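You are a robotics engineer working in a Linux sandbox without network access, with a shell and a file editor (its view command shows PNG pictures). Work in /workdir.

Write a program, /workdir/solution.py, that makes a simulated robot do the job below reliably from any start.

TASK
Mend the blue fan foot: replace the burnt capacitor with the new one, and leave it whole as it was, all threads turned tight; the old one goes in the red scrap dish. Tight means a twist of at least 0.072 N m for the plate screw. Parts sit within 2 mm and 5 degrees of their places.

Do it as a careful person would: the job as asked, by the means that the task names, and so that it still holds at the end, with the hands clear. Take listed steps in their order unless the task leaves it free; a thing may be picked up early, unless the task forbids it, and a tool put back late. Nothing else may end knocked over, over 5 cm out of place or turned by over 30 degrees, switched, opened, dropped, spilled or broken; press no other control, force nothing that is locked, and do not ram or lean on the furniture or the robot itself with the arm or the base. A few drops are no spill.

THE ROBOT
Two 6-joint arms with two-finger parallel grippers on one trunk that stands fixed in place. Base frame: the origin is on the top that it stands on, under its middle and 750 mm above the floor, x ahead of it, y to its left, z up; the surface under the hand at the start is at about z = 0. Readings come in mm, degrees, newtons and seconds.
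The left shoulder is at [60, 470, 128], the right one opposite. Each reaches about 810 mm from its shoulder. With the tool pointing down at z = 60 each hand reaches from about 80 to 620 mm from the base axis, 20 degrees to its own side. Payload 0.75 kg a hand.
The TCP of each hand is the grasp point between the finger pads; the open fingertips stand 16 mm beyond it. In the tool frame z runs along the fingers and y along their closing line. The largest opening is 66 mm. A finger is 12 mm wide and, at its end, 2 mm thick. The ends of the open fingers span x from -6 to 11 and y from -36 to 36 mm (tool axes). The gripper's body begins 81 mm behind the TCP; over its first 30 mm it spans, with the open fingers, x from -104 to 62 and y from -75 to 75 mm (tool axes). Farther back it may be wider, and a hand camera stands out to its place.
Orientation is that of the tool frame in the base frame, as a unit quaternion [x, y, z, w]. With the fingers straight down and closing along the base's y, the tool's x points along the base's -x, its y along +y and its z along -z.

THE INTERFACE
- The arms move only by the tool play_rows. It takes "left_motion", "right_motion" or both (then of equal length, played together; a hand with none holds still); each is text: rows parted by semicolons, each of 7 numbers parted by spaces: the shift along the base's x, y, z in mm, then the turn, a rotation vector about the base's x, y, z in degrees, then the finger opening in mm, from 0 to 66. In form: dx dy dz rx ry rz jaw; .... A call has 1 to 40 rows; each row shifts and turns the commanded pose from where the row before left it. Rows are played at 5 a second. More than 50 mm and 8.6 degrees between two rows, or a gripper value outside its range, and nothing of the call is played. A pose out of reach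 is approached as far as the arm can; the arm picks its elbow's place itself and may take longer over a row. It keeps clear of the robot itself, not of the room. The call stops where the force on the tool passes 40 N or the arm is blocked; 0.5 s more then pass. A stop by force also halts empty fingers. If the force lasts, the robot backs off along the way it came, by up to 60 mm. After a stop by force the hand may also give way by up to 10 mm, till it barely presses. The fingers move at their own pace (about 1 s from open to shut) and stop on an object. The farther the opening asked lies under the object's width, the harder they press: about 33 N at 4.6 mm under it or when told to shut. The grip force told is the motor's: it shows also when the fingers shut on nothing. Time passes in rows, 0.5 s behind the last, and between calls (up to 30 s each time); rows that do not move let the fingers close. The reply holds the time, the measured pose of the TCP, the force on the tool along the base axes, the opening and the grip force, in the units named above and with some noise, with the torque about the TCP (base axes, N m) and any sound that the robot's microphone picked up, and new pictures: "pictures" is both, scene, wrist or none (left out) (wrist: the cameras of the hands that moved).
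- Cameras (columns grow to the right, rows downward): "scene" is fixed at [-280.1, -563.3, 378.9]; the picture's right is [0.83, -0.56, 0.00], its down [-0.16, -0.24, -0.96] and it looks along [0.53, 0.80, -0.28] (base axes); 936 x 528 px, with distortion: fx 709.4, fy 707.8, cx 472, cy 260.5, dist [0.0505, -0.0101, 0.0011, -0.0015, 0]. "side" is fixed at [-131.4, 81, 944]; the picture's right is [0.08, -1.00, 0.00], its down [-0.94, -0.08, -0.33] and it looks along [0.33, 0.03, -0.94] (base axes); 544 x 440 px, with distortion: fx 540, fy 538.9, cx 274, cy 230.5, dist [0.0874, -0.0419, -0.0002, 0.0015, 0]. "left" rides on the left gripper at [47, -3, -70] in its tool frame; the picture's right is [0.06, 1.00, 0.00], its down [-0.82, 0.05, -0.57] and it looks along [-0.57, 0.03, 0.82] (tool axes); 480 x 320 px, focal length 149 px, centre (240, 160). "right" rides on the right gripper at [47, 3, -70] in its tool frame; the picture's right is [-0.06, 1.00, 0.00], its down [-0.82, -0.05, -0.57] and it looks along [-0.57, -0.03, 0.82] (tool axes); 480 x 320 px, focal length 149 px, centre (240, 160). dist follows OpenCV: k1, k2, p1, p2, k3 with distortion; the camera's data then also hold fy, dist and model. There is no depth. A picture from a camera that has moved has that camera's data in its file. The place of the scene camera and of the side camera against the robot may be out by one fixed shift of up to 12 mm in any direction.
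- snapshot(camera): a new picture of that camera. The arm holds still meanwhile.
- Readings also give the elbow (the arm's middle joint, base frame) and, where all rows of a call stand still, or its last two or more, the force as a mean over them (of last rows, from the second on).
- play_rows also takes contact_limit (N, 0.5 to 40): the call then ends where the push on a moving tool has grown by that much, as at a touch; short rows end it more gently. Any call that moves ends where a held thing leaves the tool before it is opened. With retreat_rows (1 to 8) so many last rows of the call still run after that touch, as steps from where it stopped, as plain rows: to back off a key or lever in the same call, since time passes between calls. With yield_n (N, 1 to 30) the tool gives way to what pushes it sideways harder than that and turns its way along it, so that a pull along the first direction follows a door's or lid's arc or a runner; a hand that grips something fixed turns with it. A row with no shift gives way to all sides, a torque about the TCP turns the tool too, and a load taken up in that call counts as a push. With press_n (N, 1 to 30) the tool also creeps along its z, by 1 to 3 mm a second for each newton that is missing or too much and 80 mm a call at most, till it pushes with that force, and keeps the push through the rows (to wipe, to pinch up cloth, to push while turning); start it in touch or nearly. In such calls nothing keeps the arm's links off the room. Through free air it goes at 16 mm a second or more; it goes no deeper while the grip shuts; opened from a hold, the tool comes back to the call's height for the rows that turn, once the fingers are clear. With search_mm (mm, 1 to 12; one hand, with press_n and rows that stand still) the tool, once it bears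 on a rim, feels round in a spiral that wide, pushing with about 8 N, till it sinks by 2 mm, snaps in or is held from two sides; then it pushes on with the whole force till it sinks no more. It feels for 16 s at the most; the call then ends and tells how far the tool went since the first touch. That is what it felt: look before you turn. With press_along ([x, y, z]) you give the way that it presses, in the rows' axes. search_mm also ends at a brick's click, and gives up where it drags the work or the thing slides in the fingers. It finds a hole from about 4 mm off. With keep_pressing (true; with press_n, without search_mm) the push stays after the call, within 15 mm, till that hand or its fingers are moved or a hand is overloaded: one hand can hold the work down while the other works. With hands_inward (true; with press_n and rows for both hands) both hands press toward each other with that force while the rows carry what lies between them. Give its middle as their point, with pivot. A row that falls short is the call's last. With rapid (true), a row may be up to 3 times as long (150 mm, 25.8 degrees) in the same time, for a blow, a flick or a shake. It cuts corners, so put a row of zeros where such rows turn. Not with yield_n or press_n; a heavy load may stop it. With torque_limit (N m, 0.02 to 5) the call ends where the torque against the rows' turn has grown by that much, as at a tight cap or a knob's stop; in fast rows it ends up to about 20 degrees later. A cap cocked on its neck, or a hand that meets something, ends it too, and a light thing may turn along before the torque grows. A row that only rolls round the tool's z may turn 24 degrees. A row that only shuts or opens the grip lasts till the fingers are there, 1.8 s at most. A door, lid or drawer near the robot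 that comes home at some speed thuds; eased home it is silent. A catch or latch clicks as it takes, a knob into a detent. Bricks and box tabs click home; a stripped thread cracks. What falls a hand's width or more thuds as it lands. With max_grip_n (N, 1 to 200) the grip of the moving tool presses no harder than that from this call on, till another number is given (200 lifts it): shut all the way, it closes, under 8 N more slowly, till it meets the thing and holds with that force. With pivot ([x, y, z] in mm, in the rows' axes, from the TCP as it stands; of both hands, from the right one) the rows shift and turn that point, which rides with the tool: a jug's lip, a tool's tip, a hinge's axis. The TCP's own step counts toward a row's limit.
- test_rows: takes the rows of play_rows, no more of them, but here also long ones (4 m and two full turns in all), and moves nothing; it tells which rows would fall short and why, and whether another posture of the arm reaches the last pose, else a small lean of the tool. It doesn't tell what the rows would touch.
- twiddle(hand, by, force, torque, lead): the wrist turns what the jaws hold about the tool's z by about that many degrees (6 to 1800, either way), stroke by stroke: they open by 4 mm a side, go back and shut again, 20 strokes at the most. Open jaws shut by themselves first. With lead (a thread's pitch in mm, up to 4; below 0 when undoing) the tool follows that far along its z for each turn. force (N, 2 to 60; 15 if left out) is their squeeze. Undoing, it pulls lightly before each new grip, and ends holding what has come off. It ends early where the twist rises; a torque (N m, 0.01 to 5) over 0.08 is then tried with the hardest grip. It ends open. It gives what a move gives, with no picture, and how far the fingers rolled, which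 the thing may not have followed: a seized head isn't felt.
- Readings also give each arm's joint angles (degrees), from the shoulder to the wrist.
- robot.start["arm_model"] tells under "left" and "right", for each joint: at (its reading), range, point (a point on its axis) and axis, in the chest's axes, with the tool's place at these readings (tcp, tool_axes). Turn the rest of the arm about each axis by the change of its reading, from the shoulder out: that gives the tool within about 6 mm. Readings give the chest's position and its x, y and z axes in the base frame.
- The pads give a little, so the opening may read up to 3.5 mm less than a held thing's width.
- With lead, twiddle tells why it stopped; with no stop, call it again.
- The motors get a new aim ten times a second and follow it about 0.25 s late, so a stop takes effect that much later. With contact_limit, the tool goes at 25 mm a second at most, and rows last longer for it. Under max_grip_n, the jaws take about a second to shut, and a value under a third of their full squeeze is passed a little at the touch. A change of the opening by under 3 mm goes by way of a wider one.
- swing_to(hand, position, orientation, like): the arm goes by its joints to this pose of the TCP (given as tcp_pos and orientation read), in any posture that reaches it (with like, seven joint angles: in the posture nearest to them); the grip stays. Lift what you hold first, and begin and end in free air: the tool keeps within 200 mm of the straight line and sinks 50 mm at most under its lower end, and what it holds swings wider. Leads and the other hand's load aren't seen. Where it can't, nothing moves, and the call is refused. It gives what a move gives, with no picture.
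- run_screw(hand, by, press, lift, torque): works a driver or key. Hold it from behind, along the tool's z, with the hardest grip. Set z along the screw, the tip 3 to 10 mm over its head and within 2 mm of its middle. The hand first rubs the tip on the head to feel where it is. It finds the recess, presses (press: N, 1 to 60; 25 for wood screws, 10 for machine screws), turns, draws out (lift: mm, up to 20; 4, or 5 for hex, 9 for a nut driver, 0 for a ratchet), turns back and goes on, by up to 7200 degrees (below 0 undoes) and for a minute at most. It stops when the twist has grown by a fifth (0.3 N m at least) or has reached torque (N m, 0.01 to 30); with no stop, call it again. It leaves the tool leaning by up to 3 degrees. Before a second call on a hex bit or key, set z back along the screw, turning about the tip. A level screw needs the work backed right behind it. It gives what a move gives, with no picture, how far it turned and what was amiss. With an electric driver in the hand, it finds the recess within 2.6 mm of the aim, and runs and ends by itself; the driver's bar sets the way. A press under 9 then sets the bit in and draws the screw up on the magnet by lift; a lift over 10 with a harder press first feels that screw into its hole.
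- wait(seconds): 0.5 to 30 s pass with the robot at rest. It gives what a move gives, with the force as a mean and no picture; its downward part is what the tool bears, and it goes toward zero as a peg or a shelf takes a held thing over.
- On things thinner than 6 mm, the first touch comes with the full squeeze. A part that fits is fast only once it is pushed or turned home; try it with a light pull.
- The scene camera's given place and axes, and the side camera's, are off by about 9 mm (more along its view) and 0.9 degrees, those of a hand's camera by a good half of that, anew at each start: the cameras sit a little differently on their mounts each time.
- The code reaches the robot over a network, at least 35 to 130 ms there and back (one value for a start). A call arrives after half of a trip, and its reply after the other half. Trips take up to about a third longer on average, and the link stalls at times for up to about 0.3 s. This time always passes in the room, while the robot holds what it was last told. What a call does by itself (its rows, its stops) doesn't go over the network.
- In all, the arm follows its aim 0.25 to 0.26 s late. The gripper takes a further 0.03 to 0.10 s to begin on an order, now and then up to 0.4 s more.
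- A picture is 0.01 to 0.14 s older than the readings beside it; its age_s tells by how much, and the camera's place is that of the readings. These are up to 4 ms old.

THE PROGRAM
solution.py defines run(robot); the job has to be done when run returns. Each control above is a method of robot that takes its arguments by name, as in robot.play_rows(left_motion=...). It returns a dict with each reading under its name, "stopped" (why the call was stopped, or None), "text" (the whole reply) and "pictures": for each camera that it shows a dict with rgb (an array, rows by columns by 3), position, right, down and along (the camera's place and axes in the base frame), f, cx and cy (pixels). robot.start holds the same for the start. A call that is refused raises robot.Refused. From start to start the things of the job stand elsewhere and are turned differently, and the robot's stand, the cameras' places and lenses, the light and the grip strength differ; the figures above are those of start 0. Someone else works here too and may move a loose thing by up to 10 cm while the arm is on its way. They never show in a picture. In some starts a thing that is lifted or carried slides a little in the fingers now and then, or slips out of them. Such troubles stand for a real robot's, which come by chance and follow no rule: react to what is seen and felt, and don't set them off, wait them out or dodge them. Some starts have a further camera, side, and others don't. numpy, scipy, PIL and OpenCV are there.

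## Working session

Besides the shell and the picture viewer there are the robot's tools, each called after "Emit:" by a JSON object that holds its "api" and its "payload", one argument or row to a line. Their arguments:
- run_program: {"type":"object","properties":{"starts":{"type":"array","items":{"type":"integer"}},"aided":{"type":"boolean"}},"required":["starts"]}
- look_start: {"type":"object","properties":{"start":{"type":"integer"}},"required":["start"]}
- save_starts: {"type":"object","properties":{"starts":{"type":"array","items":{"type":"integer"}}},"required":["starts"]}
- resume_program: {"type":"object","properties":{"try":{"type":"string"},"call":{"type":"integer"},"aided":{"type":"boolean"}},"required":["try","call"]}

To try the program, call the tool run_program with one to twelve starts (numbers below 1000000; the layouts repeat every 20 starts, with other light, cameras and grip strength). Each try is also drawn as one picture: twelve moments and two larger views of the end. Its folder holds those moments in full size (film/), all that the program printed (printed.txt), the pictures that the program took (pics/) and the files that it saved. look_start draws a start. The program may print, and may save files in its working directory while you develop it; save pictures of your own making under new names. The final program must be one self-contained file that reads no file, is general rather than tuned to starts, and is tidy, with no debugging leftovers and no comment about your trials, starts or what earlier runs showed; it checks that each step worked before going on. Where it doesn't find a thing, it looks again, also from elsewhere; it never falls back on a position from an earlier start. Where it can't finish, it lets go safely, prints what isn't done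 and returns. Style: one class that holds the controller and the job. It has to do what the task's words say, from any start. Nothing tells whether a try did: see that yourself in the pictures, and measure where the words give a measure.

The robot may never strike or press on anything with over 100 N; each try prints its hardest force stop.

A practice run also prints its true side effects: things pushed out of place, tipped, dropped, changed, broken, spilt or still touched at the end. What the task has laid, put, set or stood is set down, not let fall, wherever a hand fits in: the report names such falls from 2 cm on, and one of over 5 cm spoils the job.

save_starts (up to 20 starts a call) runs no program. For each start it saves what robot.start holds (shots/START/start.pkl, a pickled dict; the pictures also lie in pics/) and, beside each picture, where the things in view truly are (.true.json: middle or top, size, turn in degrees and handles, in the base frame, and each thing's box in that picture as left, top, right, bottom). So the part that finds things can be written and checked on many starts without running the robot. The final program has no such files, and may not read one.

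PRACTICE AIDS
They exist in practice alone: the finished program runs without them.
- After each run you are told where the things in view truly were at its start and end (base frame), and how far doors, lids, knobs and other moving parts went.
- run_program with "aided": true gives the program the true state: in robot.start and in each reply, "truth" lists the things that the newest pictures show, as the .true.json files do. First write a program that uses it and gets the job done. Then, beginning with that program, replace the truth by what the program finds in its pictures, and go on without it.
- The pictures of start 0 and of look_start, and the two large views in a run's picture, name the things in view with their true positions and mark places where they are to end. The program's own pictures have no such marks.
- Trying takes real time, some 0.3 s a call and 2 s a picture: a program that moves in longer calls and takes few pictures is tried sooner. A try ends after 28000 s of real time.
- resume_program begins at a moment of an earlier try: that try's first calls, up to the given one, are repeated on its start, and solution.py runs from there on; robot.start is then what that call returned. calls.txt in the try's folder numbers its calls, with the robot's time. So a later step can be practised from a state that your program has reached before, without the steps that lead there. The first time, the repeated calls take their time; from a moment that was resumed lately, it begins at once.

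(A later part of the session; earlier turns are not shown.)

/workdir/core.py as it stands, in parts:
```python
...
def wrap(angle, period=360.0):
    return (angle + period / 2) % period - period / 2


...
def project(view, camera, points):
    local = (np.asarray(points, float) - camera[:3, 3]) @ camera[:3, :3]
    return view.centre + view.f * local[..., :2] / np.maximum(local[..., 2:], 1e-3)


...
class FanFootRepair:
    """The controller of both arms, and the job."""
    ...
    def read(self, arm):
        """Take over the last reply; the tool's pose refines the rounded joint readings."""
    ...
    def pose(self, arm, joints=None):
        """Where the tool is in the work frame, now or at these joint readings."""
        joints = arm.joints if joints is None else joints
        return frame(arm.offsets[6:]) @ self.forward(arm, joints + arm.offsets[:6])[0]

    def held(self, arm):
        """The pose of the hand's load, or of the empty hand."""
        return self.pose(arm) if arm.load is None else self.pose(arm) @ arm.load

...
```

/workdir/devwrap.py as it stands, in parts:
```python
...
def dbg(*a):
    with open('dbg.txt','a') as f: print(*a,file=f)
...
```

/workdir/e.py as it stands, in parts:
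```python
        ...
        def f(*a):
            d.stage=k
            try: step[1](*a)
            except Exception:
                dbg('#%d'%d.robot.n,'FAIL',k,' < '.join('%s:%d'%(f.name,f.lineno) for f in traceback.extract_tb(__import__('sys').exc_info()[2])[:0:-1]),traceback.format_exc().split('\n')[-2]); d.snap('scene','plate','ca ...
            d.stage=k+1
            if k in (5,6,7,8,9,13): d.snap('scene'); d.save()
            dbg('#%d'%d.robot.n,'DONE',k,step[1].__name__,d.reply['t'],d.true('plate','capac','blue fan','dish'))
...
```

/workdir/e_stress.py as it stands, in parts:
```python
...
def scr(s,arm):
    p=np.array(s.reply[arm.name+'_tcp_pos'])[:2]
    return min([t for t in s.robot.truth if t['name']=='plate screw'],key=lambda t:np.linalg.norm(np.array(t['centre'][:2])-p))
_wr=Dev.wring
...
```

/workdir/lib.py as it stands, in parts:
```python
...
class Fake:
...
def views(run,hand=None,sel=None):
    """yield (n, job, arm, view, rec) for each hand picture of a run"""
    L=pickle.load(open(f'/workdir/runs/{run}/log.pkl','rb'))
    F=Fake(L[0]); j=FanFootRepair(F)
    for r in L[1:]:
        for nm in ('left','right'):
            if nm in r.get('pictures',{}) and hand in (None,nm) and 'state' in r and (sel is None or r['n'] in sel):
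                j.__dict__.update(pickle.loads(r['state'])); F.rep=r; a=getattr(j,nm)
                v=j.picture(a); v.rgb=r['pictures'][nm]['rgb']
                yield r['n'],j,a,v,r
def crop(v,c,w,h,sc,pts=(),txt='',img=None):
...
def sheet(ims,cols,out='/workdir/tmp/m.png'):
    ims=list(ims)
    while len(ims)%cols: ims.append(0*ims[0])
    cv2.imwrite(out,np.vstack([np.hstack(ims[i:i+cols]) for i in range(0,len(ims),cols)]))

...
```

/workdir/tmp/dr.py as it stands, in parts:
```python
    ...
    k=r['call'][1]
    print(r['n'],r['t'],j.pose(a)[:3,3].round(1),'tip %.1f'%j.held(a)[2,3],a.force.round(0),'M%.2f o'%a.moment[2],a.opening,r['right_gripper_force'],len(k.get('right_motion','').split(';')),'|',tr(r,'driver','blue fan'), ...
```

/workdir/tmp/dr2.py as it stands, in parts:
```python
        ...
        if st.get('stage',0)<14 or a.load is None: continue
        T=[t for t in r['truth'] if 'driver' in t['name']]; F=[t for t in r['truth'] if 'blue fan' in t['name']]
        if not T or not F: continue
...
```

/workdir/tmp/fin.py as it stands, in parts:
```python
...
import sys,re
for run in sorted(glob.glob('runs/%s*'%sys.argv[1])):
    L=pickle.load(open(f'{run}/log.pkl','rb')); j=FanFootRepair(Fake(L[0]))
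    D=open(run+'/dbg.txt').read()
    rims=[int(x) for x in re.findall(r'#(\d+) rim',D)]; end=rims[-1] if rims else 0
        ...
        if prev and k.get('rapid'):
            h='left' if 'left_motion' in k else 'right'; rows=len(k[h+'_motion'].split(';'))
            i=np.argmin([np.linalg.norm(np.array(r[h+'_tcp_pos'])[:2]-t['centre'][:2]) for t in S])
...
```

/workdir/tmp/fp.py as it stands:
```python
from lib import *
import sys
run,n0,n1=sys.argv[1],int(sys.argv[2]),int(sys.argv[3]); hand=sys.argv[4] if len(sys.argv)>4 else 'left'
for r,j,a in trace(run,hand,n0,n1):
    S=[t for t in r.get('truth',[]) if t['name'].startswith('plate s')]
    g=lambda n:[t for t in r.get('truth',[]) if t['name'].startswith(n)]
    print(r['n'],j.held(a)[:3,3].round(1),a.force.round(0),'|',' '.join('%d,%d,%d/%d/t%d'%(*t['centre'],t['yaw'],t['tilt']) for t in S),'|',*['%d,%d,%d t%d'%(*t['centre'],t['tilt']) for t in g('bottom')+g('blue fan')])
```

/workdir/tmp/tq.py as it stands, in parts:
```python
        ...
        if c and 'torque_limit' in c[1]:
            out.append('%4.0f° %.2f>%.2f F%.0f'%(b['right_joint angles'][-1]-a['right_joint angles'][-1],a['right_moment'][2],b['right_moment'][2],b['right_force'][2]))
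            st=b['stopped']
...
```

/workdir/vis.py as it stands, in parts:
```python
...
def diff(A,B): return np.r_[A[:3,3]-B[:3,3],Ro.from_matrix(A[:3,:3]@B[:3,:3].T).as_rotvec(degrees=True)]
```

```bash
cd /workdir; cat > tmp/x.py <<'E'
from lib import *
ims=[]
for run,sel in (('044_start390',range(478,900)),('044_start403',range(476,1100)),('044_start386',range(599,1400))):
  k=0
  for n,j,a,v,r in views(run,'right',sel=sel):
    if j.pose(a)[2,3]<225 or a.load is None: continue
    k+=1
    if k>4: break
    c=project(v,a.mount,(0,0,138)); ims.append(crop(v,c+[0,8],64,64,6,[project(v,a.mount,a.load[:3,3]),c],'%s %d'%(run[-3:],n)))
    if len(ims)==1: full=cv2.resize(v.rgb[:,80:400,::-1],(384,384))
L=pickle.load(open('runs/044_start390/log.pkl','rb'))
r=[r for r in L if r.get('n',0)>=792 and 'scene' in r.get('pictures',{})][0]
p=r['pictures']['scene']; X=np.array([268,-237,185])-p['position']; u=p['cx']+p['f']*X@p['right']/(X@p['along']); w=p['cy']+p['f']*X@p['down']/(X@p['along'])
ims.append(full); ims.append(cv2.resize(p['rgb'][int(w)-130:int(w)+130,int(u)-130:int(u)+130,::-1],(384,384),interpolation=cv2.INTER_CUBIC))
sheet(ims,4)
E
./py tmp/x.py
```

```text
(no output)
```

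View /workdir/tmp/m.png

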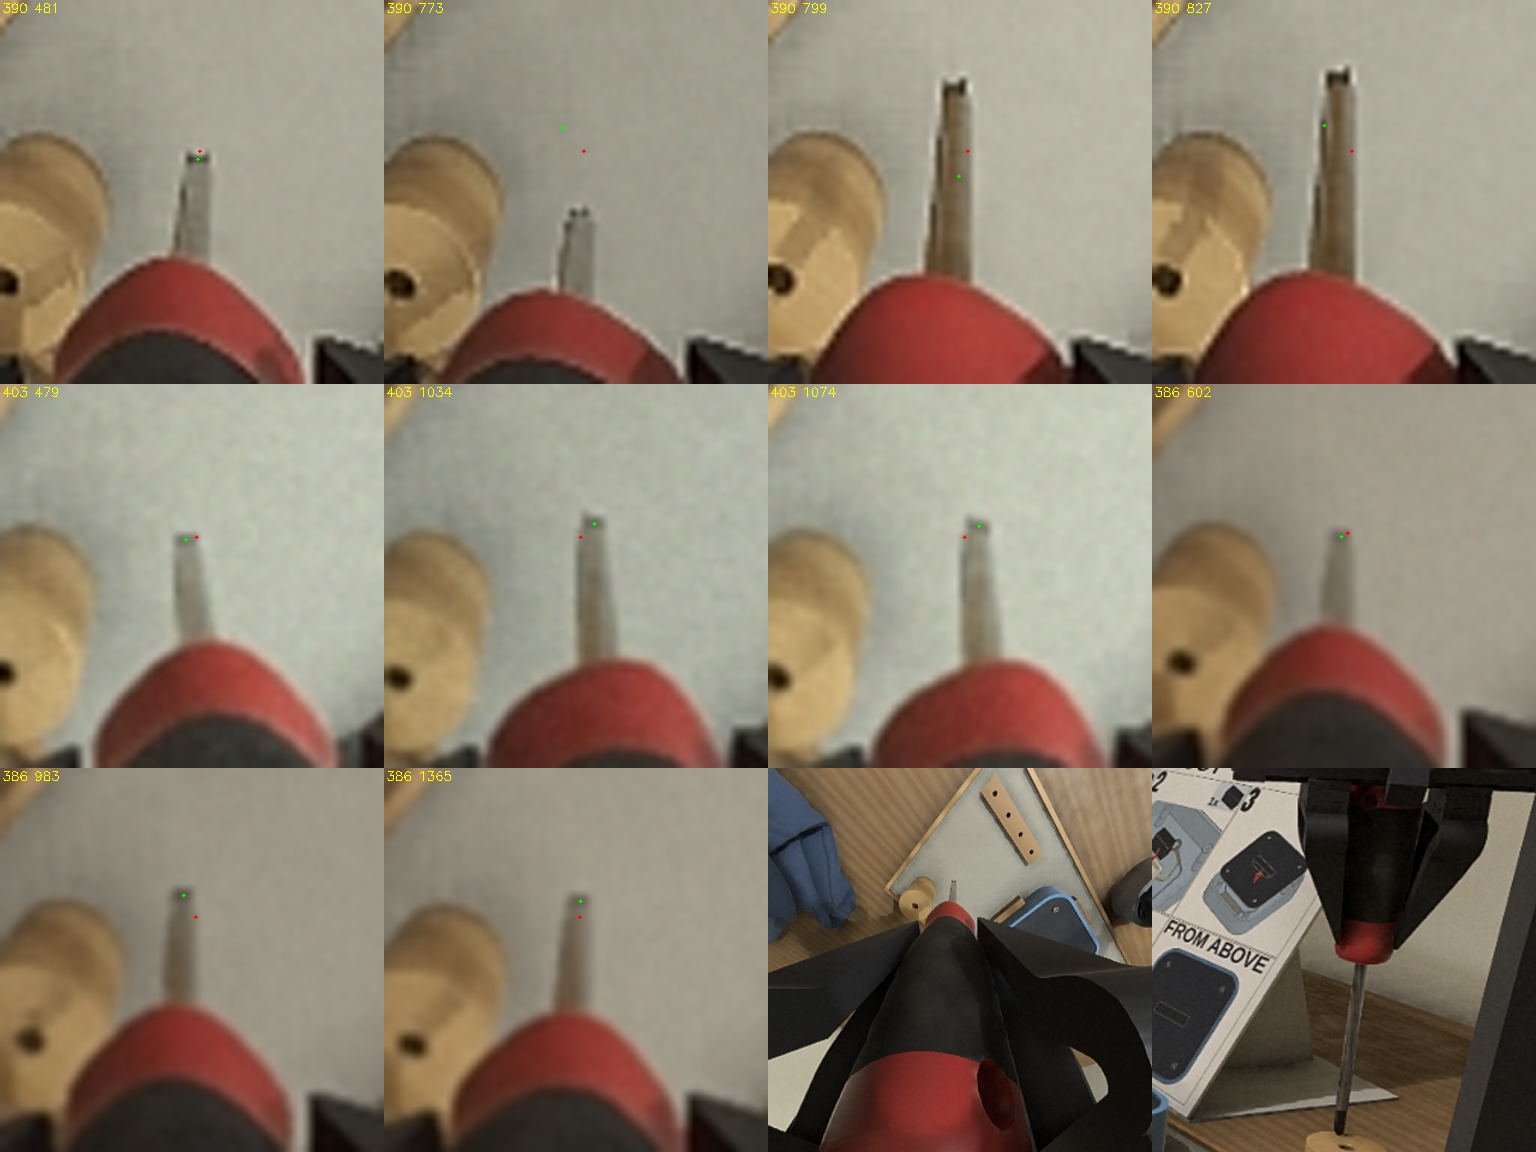

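```bash
cd /workdir; ./py tmp/fp.py 044_start385 186 206 | sed -E 's#/-?[0-9]+/#/#g'; ./py tmp/fp.py 044_start384 187 202 | sed -E 's#/-?[0-9]+/#/#g'
```

```text
186 [-0.70  3.30 57.10] [-0.00  4.00 -2.00] | 128,13,57/t1 238,17,57/t1 132,-96,55/t1 242,-93,55/t0 | 184,-39,63 t1 185,-41,30 t0
187 [ 0.20  0.80 61.80] [ 0.00  3.00 -3.00] | 129,11,61/t0 239,14,61/t0 132,-99,60/t0 242,-96,60/t0 | 185,-41,68 t0 185,-41,30 t0
188 [-12.70  -0.70  58.70] [ 2.00 -5.00 -1.00] | 116,9,58/t1 226,13,58/t1 120,-101,57/t1 230,-97,57/t1 | 172,-43,65 t1 185,-41,30 t0
190 [-2.30  0.30 62.10] [-1.00  5.00 -3.00] | 126,10,61/t0 236,14,61/t0 130,-100,61/t0 240,-97,61/t0 | 182,-42,68 t0 185,-41,30 t0
191 [ 2.50 -0.90 62.20] [-1.00  0.00 -1.00] | 131,9,61/t0 241,13,61/t0 135,-100,61/t0 245,-97,61/t0 | 187,-43,68 t0 185,-41,30 t0
192 [ 1.20 -1.00 61.20] [ 1.00 -3.00 -0.00] | 130,9,60/t0 240,13,60/t0 134,-101,60/t0 244,-97,60/t0 | 186,-43,68 t0 185,-41,30 t0
193 [ 1.00 -0.70 60.70] [ 1.00 -3.00 -1.00] | 130,10,60/t0 240,13,60/t0 133,-100,59/t0 243,-97,60/t0 | 186,-42,67 t0 185,-41,30 t0
194 [ 0.10  0.50 57.70] [ 0.00 -4.00 -1.00] | 129,11,57/t0 239,14,57/t0 133,-99,56/t0 242,-96,56/t0 | 185,-41,64 t0 185,-41,30 t0
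195 [-0.20  0.30 56.60] [ 0.00 -4.00 -1.00] | 129,11,56/t0 239,14,56/t0 132,-99,55/t0 242,-96,55/t0 | 185,-41,63 t0 185,-41,30 t0
196 [-0.90  0.50 55.90] [-0.00  1.00 -3.00] | 128,11,55/t1 237,16,55/t1 132,-99,54/t0 242,-95,54/t0 | 184,-41,62 t0 185,-41,30 t0
197 [-1.30 -0.10 56.10] [-1.00 -2.00 -2.00] | 126,12,55/t0 236,15,55/t0 131,-98,54/t0 241,-96,55/t0 | 184,-42,62 t0 185,-41,30 t0
198 [-1.30 -0.00 56.00] [ 1.00 -2.00 -2.00] | 126,12,55/t0 236,15,55/t0 131,-98,54/t0 241,-96,55/t0 | 184,-42,62 t0 185,-41,30 t0
199 [-0.40 -0.20 54.20] [-0.00 -3.00 -1.00] | 129,11,55/t22 239,14,55/t15 132,-98,53/t0 242,-96,53/t0 | 185,-42,60 t0 185,-42,30 t0
200 [-0.00 -0.10 52.80] [ 0.00 -3.00 -1.00] | 129,12,54/t27 239,14,54/t19 132,-99,52/t0 242,-95,52/t0 | 185,-42,59 t0 186,-42,30 t0
201 [ 0.00 -0.50 50.90] [ 1.00 -3.00 -1.00] | 130,12,54/t39 240,14,54/t30 132,-99,52/t0 242,-95,52/t0 | 185,-42,57 t0 186,-42,30 t0
202 [-0.10  0.20 48.50] [ 1.00 -4.00  1.00] | 131,14,53/t52 241,14,53/t46 132,-99,52/t0 242,-95,52/t0 | 185,-42,55 t0 186,-42,30 t0
203 [ 0.00  0.10 48.30] [-0.00 -4.00  6.00] | 131,14,52/t52 241,14,53/t52 132,-99,52/t0 242,-96,52/t0 | 185,-42,55 t0 186,-42,30 t0
204 [ 1.30  0.30 48.20] [ 0.00 -3.00  5.00] | 132,14,53/t55 243,14,53/t53 132,-99,52/t0 242,-96,52/t0 | 186,-42,55 t0 186,-42,30 t0
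205 [ 1.10 -2.60 66.30] [ 0.00  0.00 -3.00] | 132,14,53/t56 243,14,53/t53 132,-99,52/t0 242,-95,52/t0 | 186,-41,55 t0 186,-42,30 t0
206 [ 1.20 -2.50 66.50] [-1.00  1.00 -2.00] | 132,14,53/t56 243,14,53/t53 132,-99,52/t0 242,-95,52/t0 | 186,-41,55 t0 186,-42,30 t0
187 [-0.40  0.40 62.50] [-2.00  6.00 -2.00] | 132,8,61/t1 242,9,60/t1 132,-102,62/t1 242,-101,61/t1 | 187,-45,69 t1 187,-45,30 t0
188 [-13.30  -0.50  57.80] [ 1.00 -6.00 -2.00] | 119,7,57/t1 229,9,55/t1 120,-103,57/t1 229,-102,56/t1 | 174,-46,64 t1 187,-45,30 t0
190 [-1.70  0.30 62.20] [-2.00  6.00 -3.00] | 130,8,61/t1 240,9,60/t1 131,-102,62/t1 241,-101,61/t1 | 186,-45,68 t1 187,-45,30 t0
191 [ 2.90 -0.20 62.80] [-1.00  2.00 -2.00] | 135,7,61/t1 245,9,60/t1 136,-102,63/t1 246,-102,62/t1 | 190,-46,69 t1 187,-45,30 t0
192 [-0.50  2.10 54.50] [ 2.00 -5.00 -2.00] | 132,10,53/t1 242,11,52/t0 132,-100,54/t1 242,-99,52/t0 | 187,-43,60 t1 187,-45,30 t0
193 [-0.60  1.60 53.30] [-1.00  6.00 -3.00] | 132,10,52/t0 242,10,52/t0 132,-100,52/t0 242,-100,52/t0 | 187,-44,59 t0 187,-45,30 t0
194 [-0.50  1.30 53.60] [-1.00  7.00 -5.00] | 132,9,52/t0 242,10,52/t0 133,-101,52/t0 243,-100,52/t0 | 187,-44,59 t0 187,-45,30 t0
195 [-0.50  1.20 53.70] [-2.00  6.00 -4.00] | 132,9,52/t0 242,10,52/t0 133,-101,52/t0 243,-100,52/t0 | 187,-44,60 t0 187,-45,30 t0
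196 [-0.20 -0.20 54.60] [-1.00  5.00 -5.00] | 132,8,53/t0 242,9,53/t0 133,-102,53/t0 243,-101,53/t0 | 187,-46,60 t0 187,-46,31 t0
197 [-0.20 -0.10 55.00] [-2.00  5.00 -7.00] | 132,8,54/t0 242,9,53/t0 133,-102,53/t0 243,-101,53/t0 | 187,-46,61 t0 187,-46,32 t0
198 [-0.10 -0.20 56.60] [-2.00  4.00 -5.00] | 132,8,55/t0 242,9,55/t0 133,-102,55/t0 243,-101,55/t0 | 187,-46,62 t0 187,-46,33 t0
199 [ 1.10 -0.80 57.70] [-2.00  2.00 -4.00] | 132,9,57/t1 242,10,56/t1 133,-101,56/t1 243,-100,55/t1 | 189,-46,64 t1 187,-46,34 t1
200 [ 1.20 -0.20 57.30] [-0.00  3.00 -5.00] | 132,9,56/t1 242,10,55/t1 133,-101,56/t1 243,-100,55/t1 | 189,-46,63 t1 187,-46,34 t1
201 [ 1.30 -0.20 57.30] [-1.00  2.00 -5.00] | 132,9,56/t1 242,10,55/t1 133,-101,56/t1 243,-100,55/t1 | 189,-46,63 t1 187,-46,34 t1
202 [ 1.00 -0.30 56.60] [ 0.00 -1.00 -4.00] | 132,9,55/t1 242,10,54/t1 133,-101,56/t1 243,-100,54/t1 | 189,-46,62 t1 187,-46,33 t1
```

```bash
cd /workdir; cat > tmp/seat.py <<'E'
from lib import *
import sys,re
for run in sorted(sum([glob.glob('runs/%s*'%a) for a in sys.argv[1:]],[])):
    L=pickle.load(open(f'{run}/log.pkl','rb')); j=FanFootRepair(Fake(L[0])); prev=None; out=[]
    def d(r):
        a=pickle.loads(r['state'])['left']
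        S=[t for t in r['truth'] if t['name'].startswith('plate s')]; P=[t for t in r['truth'] if t['name'].startswith('bottom')][0]; F=[t for t in r['truth'] if t['name'].startswith('blue fan')][0]
        return '%.1f(%d;%d,%d) '%(j.held(a)[2,3],P['centre'][2]-4,*np.subtract(P['centre'],F['centre'])[:2])+''.join('%d'%(t['centre'][2]-52)+('*' if t['tilt']>6 else '') for t in S)
    for r in L[1:]:
        if 't' not in r or 'state' not in r: continue
        k=r['call'][1]
        if len(k.get('left_motion','').split(';'))==40 and not k.get('rapid'):
            st=pickle.loads(r['state'])
            if st['left'].load is not None and j.held(st['left'])[2,3]<62 and st['stage']==9:
                if len(out)==0: out.append(d(prev))
                out.append(d(r))
        prev=r
    print(run[5:],' > '.join(out)); del L
E
./py tmp/seat.py 039 043 044
```

```text
039_start340 57.1(58;-1,1) 2223* > 52.8(53;0,1) 0000 > 52.9(54;0,1) 0000 > 49.9(51;1,-1) 0000
039_start341 56.8(57;-1,1) 2222 > 52.5(53;-1,1) 0000 > 52.6(53;0,1) 0000 > 49.6(51;1,0) 0000
039_start343 57.4(58;-1,2) 2233 > 54.3(55;0,2) 0000 > 53.1(54;0,2) 0000 > 50.4(51;0,0) 0000
039_start344 56.9(57;0,0) 2222 > 54.3(55;0,1) 0000 > 53.3(54;0,0) 0000 > 50.3(51;1,1) 0000
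039_start345 58.1(59;-1,1) 4433 > 55.7(56;-1,1) 1100 > 54.7(55;-1,1) 0000 > 51.7(52;0,1) 0000
039_start352 57.6(59;0,2) 333 > 57.9(59;1,-2) 224 > 57.5(58;1,2) 322 > 49.7(51;-1,1) 000
039_start354 57.2(58;0,1) 332 > 54.5(55;0,1) 100 > 54.2(55;0,1) 000 > 50.3(51;0,1) 000
039_start355 56.4(57;1,2) 1213* > 52.6(53;-1,1) 0000 > 52.5(53;0,0) 0000 > 49.8(51;0,1) 0000
039_start356 
039_start357 57.3(58;-2,1) 222 > 54.1(54;0,0) 000 > 53.9(54;-1,-1) 000 > 50.2(51;1,0) 000
039_start358 56.7(57;1,1) 3*122 > 52.3(53;0,1) 0000 > 51.9(52;0,-1) 0000 > 49.9(51;-1,0) 0000
039_start359 57.6(58;0,0) 3322 > 51.5(52;-1,1) 0000 > 51.9(52;1,-1) 0000 > 50.3(51;-1,-1) 0000
043_start372 57.5(58;0,1) 3322 > 54.3(55;0,1) 0000 > 53.7(54;1,1) 0000 > 50.1(51;-1,0) 0000
043_start373 57.3(58;0,0) 223 > 54.6(55;-1,0) 000 > 53.9(54;-1,-1) 000 > 50.2(51;-1,0) 000
043_start374 57.4(58;0,0) 2222 > 52.8(53;0,1) 0000 > 52.0(52;0,1) 0000 > 50.4(51;0,-1) 0000
043_start375 56.7(57;0,1) 2222 > 52.7(53;0,1) 0000 > 51.4(52;0,1) 0000 > 50.1(51;-1,0) 0000
043_start376 57.3(58;0,1) 322 > 55.7(56;1,1) 210 > 55.6(56;1,0) 100 > 51.4(52;0,1) 000
043_start377 56.8(57;-1,1) 2323* > 54.3(55;0,1) 0000 > 53.5(54;0,0) 0000 > 50.1(51;0,1) 0000
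043_start378 56.2(57;0,1) 2211 > 54.8(55;0,0) 0000 > 53.9(54;0,1) 0000 > 50.4(51;0,1) 0000
043_start379 55.7(56;-1,1) 0011 > 52.8(53;0,1) 0000 > 52.3(52;0,1) 0000 > 49.9(51;-1,0) 0000
043_start380 57.0(57;0,1) 3211 > 53.9(54;-1,1) 0000 > 54.9(55;0,1) 0000 > 50.6(51;-1,0) 0000
043_start381 57.1(57;0,1) 2222 > 55.3(56;0,1) 0000 > 54.8(55;0,1) 0000 > 50.6(51;-1,0) 0000
043_start382 57.4(58;0,0) 2222 > 52.5(53;0,1) 0000 > 52.0(52;0,0) 0000 > 50.1(51;1,0) 0000
043_start383 
044_start384 57.2(58;0,1) 2233 > 53.1(54;-1,0) 0000 > 52.5(53;0,1) 0000 > 49.9(51;0,1) 0000
044_start385 55.3(56;0,2) 7*6*03* > 54.5(55;-1,0) 6*5*00 > 55.1(56;0,1) 8*7*00 > 49.8(51;1,1) 2*0*00
044_start386 56.5(57;0,1) 2212 > 53.2(54;0,1) 0000 > 51.0(52;0,0) 0000 > 50.0(51;-1,0) 0000
044_start387 55.9(56;0,0) 2110 > 51.6(52;0,1) 0000 > 52.8(53;0,1) 0000 > 50.1(51;0,1) 0000
044_start388 56.7(57;0,1) 2121 > 54.1(55;0,1) 0000 > 54.1(54;0,1) 0000 > 49.9(51;0,0) 0000
044_start389 55.2(56;0,0) 000 > 52.9(53;0,1) 000 > 54.2(54;0,0) 000 > 50.1(51;1,0) 000
044_start390 56.9(57;1,1) 2222 > 53.4(54;0,1) 0000 > 53.2(54;0,1) 0000 > 49.9(51;0,0) 0000
044_start391 57.0(57;1,0) 33*23* > 56.7(57;0,0) 4300 > 56.3(56;1,-1) 3300 > 50.4(51;1,0) 0000
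044_start394 57.0(57;0,1) 3221 > 54.8(55;0,1) 0000 > 54.8(55;0,0) 0000 > 50.1(51;1,1) 0000
044_start396 56.0(56;0,2) 1111 > 54.1(55;1,2) 0000 > 53.6(54;1,1) 0000 > 50.4(51;0,0) 0000
044_start399 57.3(58;0,1) 2232 > 53.9(54;0,1) 0000 > 53.5(54;0,1) 0000 > 50.0(51;0,1) 0000
044_start403 56.7(57;0,1) 2211 > 53.9(54;-1,1) 0000 > 53.6(54;0,1) 0000 > 49.9(51;0,0) 0000
```

```bash
cd /workdir; cat > tmp/wr2.py <<'E'
from lib import *
import sys,re
for run in sorted(sum([glob.glob('runs/%s*'%a) for a in sys.argv[1:]],[])):
    D=open(run+'/dbg.txt').read(); M=re.findall(r'#(\d+) tighten \[(.*?)\].*(True|False) (\S+)',D)
    if not M: continue
    L={r.get('n'):r for r in pickle.load(open(f'{run}/log.pkl','rb'))}; out=[]
    for n,xy,ok,roll in M:
        n=int(n); xy=np.array(xy.split(),float); m=n
        while len(L[m]['call'][1]['right_motion'].split(';'))!=5 or abs(float(L[m]['call'][1]['right_motion'].split()[5]))>2: m-=1
        def scr(r):
            F=[t for t in r['truth'] if 'blue fan' in t['name']][0]['centre'][:2]
            S=[t for t in r['truth'] if t['name']=='plate screw' and np.linalg.norm(np.subtract(t['centre'][:2],F)-xy)<20]
            return S[0]['yaw'] if S else np.nan
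        Y=np.array([scr(L[k]) for k in range(m-8,n+8) if 'truth' in L[k] and 't' in L[k] and any('blue fan' in t['name'] for t in L[k]['truth'])]); Y=Y[~np.isnan(Y)]
        T=[L[k]['right_moment'][2] for k in range(m+1,n+1)]
        fz=max(t['centre'][2] for k in range(n,n+5) for t in L[k].get('truth',[]) if 'blue fan' in t['name'])
        out.append('%s r%s s%d %.2f/%.2f%s'%(ok[0],roll,-wrap(np.diff(Y)).sum(),np.mean(T[:2]),np.mean(T[-6:]),' LIFT' if fz>30 else ''))
    print(run[5:],' | '.join(out)); del L
E
./py tmp/wr2.py 044; cat > tmp/x.py <<'E'
from lib import *
ims=[]
for run in sorted(glob.glob('runs/039*')+glob.glob('runs/044*')+glob.glob('runs/038*')):
  run=run[5:]
  for n,j,a,v,r in views(run,'right',sel=range(380,2000)):
    if j.pose(a)[2,3]<225 or a.load is None or a.load[2,3]<100 or abs(j.pose(a)[1,3]+200)>20: continue
    c=project(v,a.mount,(0,0,138))
    around = np.mgrid[-8:8:0.1, -20:16:0.1].reshape(2, -1).T + c
    bar = ndimage.gaussian_filter(np.log(v.light + 10), (0.9, 1.3), order=(2, 0))
    bar[ndimage.maximum_filter(v.red, 7) > 0.06] = 0
    s=ndimage.map_coordinates(bar, around.T[::-1]); p=around[np.argmax(s)]
    ims.append(crop(v,c+[0,2],32,44,4,[p],'%s %.1f'%(run[-3:],s.max()/s[np.linalg.norm(around-p,axis=1)>4.5].max())))
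sheet(ims,12); print(len(ims))
E
./py tmp/x.py
```

```text
044_start384 T r59 s16 0.06/0.20 | T r99 s24 0.06/0.25 | T r139 s60 0.02/0.22 | T r44 s18 0.03/0.23
044_start386 T r160 s9 0.05/0.19 | F r180 s128 0.04/0.05 | F r179 s90 0.02/0.03 | F r180 s53 0.04/0.03 | F r179 s0 0.05/0.05 | F r180 s0 0.04/0.03 | F r179 s0 0.07/0.07 | T r79 s36 0.04/0.20 | F r178 s69 0.02/0.10 | F r178 s0 0.07/0.04 | F r179 s2 0.06/0.17 | F r178 s0 0.03/0.06 | T r98 s10 0.03/0.22 | T r113 s7 0.04/0.28
044_start387 T r24 s1 0.03/0.20 | T r130 s111 0.04/0.20 | T r10 s0 0.14/0.19 | T r15 s2 0.09/0.23
044_start388 T r75 s3 0.01/0.19 | T r135 s6 0.04/0.26 | T r59 s7 0.01/0.22 | T r70 s3 0.04/0.20
044_start389 T r79 s77 0.06/0.20 | T r130 s46 0.03/0.22 | T r24 s12 0.04/0.21 | T r30 s12 0.03/0.20
044_start390 T r100 s20 0.04/0.21 | T r19 s6 0.03/0.20 | F r179 s48 0.06/0.04 | T r59 s13 0.04/0.20 | F r179 s1 0.06/0.06 | T r149 s25 0.10/0.27
044_start391 T r25 s11 0.07/0.20 | T r94 s20 0.00/0.22 | T r54 s12 0.06/0.19 | T r49 s35 0.05/0.20
044_start394 T r19 s3 0.03/0.20 | T r49 s5 0.03/0.20 | T r140 s118 0.06/0.21 | T r109 s4 0.08/0.20
044_start396 T r44 s9 0.01/0.22 | T r140 s66 0.03/0.23 | T r49 s19 0.07/0.21 | T r75 s14 0.03/0.26
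044_start399 T r45 s10 0.04/0.21 | T r40 s9 0.01/0.20 | T r50 s16 0.04/0.20 | T r59 s11 0.06/0.21
044_start403 T r40 s10 0.01/0.20 | T r109 s0 0.00/0.19 | F r179 s4 0.02/0.04 | T r155 s27 0.02/0.25 | F r179 s0 0.08/0.06 | F r179 s0 0.03/0.06 | F r179 s0 0.07/0.06 | F r179 s0 0.04/0.04 | F r179 s0 0.06/0.03 | F r179 s0 0.06/0.06 | T r39 s2 0.07/0.20
68
```

View /workdir/tmp/m.png

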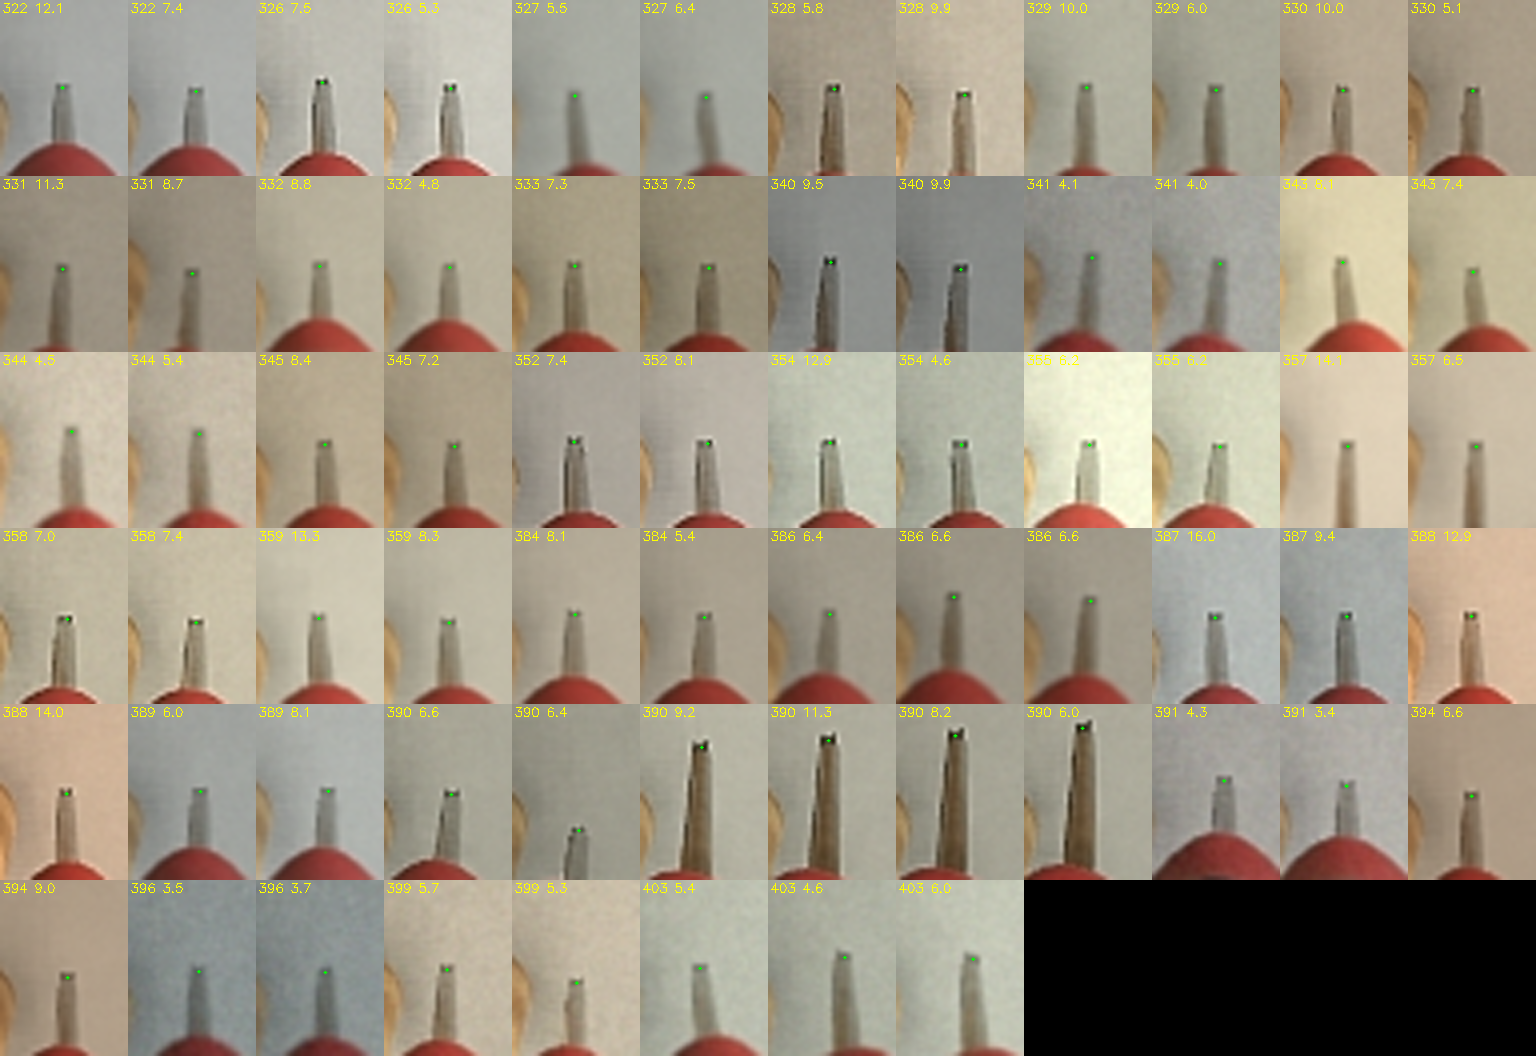

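```bash
cd /workdir; cat > tmp/wr3.py <<'E'
from lib import *
import sys,re
run='runs/043_start379'
L={r.get('n'):r for r in pickle.load(open(f'{run}/log.pkl','rb'))}
def scr(r,h):
    p=np.array(r[h+'_tcp_pos'])[:2]
    return min([t for t in r['truth'] if t['name']=='plate screw'],key=lambda t:np.linalg.norm(np.array(t['centre'][:2])-p))['yaw']
print([(scr(L[int(a)],h),scr(L[int(b)],h),scr(L[int(b)+1],h)) for a,b,h in re.findall(r'#(\d+)-(\d+) wring (\w+)',open(run+'/dbg.txt').read())][:20])
for run in ('runs/044_start387','runs/044_start388','runs/044_start389'):
  D=open(run+'/dbg.txt').read(); M=re.findall(r'#(\d+) tighten \[(.*?)\].*(True|False) (\S+)',D)
  L={r.get('n'):r for r in pickle.load(open(f'{run}/log.pkl','rb'))}
  for n,*_ in M:
    n=int(n); print(run[-3:],' '.join(('|' if k==n+1 else '')+('' if k<=n and abs(float(L[k]['call'][1]['right_motion'].split()[5]))<2 else '>')+'%d/%d'%(scr(L[k],'right'),100*L[k]['right_moment'][2]) for k in range(n-16,n+5)))
E
./py tmp/wr3.py
```

```text
[(-88.0, 143.0, 143.0), (143.0, 129.0, 129.0), (-23.0, 151.0, 151.0), (151.0, 129.0, 129.0), (129.0, 122.0, 122.0), (123.0, 112.0, 112.0), (112.0, 103.0, 103.0), (103.0, 102.0, 102.0), (102.0, 102.0, 102.0), (102.0, 95.0, 95.0), (95.0, 91.0, 91.0), (91.0, 87.0, 87.0), (88.0, 84.0, 84.0), (84.0, 82.0, 82.0), (82.0, 79.0, 79.0), (79.0, 76.0, 76.0), (76.0, 74.0, 74.0), (74.0, 74.0, 74.0), (74.0, 72.0, 73.0), (73.0, 73.0, 73.0)]
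387 -131/5 -131/4 -131/3 -131/-3 -131/-4 -131/-1 -131/-1 >-131/3 >-131/3 >-131/8 >-131/5 >-132/21 -132/22 -132/20 -132/16 -132/23 -132/21 |>-132/-8 >-132/1 >-132/-5 >-132/-1
387 >151/8 >149/6 >147/8 >143/10 >138/10 >133/15 >128/20 128/17 128/19 128/18 128/18 >123/22 123/24 123/18 123/17 123/20 123/19 |>123/-7 >123/-5 >123/-1 >123/2
387 -117/2 -117/7 -117/10 -117/5 -117/1 -117/2 -117/4 -117/7 -117/6 -117/2 >-117/6 >-117/22 -117/19 -117/17 -117/20 -117/18 -117/16 |>-117/-8 >-117/0 >-117/0 >-117/3
387 -120/-1 -120/-4 -120/-3 -120/-3 -120/2 -120/2 -120/0 -120/0 -120/-1 >-120/10 >-120/8 >-122/28 -122/25 -122/25 -122/22 -122/22 -122/19 |>-122/-9 >-122/-5 >-122/-1 >-122/0
388 >-180/7 >-180/1 >-180/6 >-180/3 >-180/3 >-180/6 >-180/3 >-180/-1 >-180/2 >-180/6 >-180/5 >177/20 177/19 177/17 177/16 177/21 177/20 |>177/-5 >177/-1 >177/0 >177/2
388 >-150/2 >-150/2 >-150/4 >-150/4 >-150/7 >-150/1 >-150/2 >-150/3 >-150/9 >-150/3 >-150/4 >-153/27 -153/27 -153/30 -153/26 -153/23 -153/23 |>-153/0 >-153/-3 >-153/2 >-153/-2
388 >-161/1 >-161/-2 >-161/2 >-161/5 >-161/3 >-163/20 -163/13 -163/20 -163/18 -163/20 -163/16 >-168/25 -168/19 -168/24 -168/23 -168/18 -168/21 |>-168/-5 >-168/-1 >-168/-1 >-168/-2
388 >-175/-2 >-175/6 >-175/3 >-175/2 >-175/6 >-175/3 >-175/1 >-175/-1 >-175/2 >-175/5 >-175/3 >-178/23 -178/21 -178/20 -178/19 -178/18 -178/22 |>-178/-5 >-178/1 >-178/0 >-178/2
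389 >-148/6 >-153/2 >-158/6 >-162/10 >-166/11 >-171/12 >-176/13 >179/18 179/19 179/18 179/14 >175/21 174/19 174/24 174/20 174/22 174/17 |>174/-6 >174/-1 >174/0 >174/2
389 >-116/6 >-121/9 >-126/13 >-131/13 >-136/12 >-141/19 -141/18 -141/21 -141/17 -141/15 -141/19 >-145/24 -146/23 -146/23 -146/20 -146/24 -146/21 |>-146/-3 >-146/-4 >-146/3 >-146/0
389 153/-8 153/-1 153/-7 >153/3 >153/5 >149/15 >144/20 144/19 144/15 144/21 144/18 >140/24 140/23 140/22 140/17 140/20 140/20 |>140/-8 >140/-1 >140/-2 >140/1
389 56/-2 56/-4 56/-1 56/1 >56/3 >56/3 >56/5 >55/17 54/15 >49/20 49/13 >44/22 44/21 44/23 44/20 44/18 44/16 |>44/-4 >44/1 >44/4 >44/0
```

```bash
cd /workdir; ls; wc -l src/*; cat mk.sh; cat e_plain.py; cat ed.py
```

```text
__pycache__
chk.py
clean.py
core.py
dbg
dev.py
dev2.py
devwrap.py
e.py
e_plain.py
e_stress.py
e_x.py
ed.py
exp1.py
exp2.py
exp3.py
exp4.py
exp5.py
lib.py
mk.sh
mont.py
pics
plot.py
py
runs
sh.sh
shots
solution.py
src
src_034
src_036
src_038
src_039b
src_042
src_043
start0
tmp
vis.py
  312 src/00_head.py
  258 src/10_arm.py
  166 src/20_sight.py
  120 src/30_setup.py
   46 src/40_screws.py
  127 src/50_plate.py
  174 src/60_capacitor.py
  105 src/70_driver.py
   78 src/80_job.py
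    3 src/90_tail.py
 1389 total
#!/bin/bash
# mk.sh [experiment file]: build solution.py
cd /workdir
python3 - <<'PY'
import glob,re
parts=[open(f).read().strip('\n') for f in sorted(glob.glob('src/*.py'))]
t='\n\n'.join(parts[:-1])+'\n\n\n'+parts[-1]+'\n'
open('core.py','w').write(t)
open('clean.py','w').write(''.join(l for l in t.splitlines(True) if 'dbg(' not in l))
PY
if [ -n "$1" ]; then cat core.py devwrap.py $1 > solution.py; else cp clean.py solution.py; fi
python3 -m py_compile solution.py clean.py; date
S=int(os.getcwd().split('start')[-1]) if 'start' in os.getcwd() else 0
def main(d):
    d.stage=getattr(d,'stage',0)
    def wrap_(k,step):
        def f(*a):
            d.stage=k
            try: step[1](*a)
            except Exception:
                dbg('#%d'%d.robot.n,'FAIL',k,' < '.join('%s:%d'%(f.name,f.lineno) for f in traceback.extract_tb(__import__('sys').exc_info()[2])[:0:-1]),traceback.format_exc().split('\n')[-2]); d.snap('scene','plate','capac','blue fan','driver'); d.save(); raise
            d.stage=k+1
            if k in (5,6,7,8,9,13): d.snap('scene'); d.save()
            dbg('#%d'%d.robot.n,'DONE',k,step[1].__name__,d.reply['t'],d.true('plate','capac','blue fan','dish'))
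        return (step[0],f,*step[2:])
    A,B=d.steps(),d.last_steps()
    W=[wrap_(k,s) for k,s in enumerate(A+B)]; first=d.stage
    Dev.steps=lambda s: W[first:min(len(A),LAST+1)]
    Dev.last_steps=lambda s: W[max(first,len(A)):LAST+1]
    d.run()
LAST=99
def sub(f,a,b,n=1):
    p='/workdir/src/'+f; s=open(p).read(); assert s.count(a)>=1,(f,a); s=s.replace(a,b) if n==0 else s.replace(a,b,n); open(p,'w').write(s)
def cut(f,a,b,new=''):
    p='/workdir/src/'+f; s=open(p).read(); i=s.index(a); j=s.index(b,i) if b else len(s); open(p,'w').write(s[:i]+new+s[j:])
```

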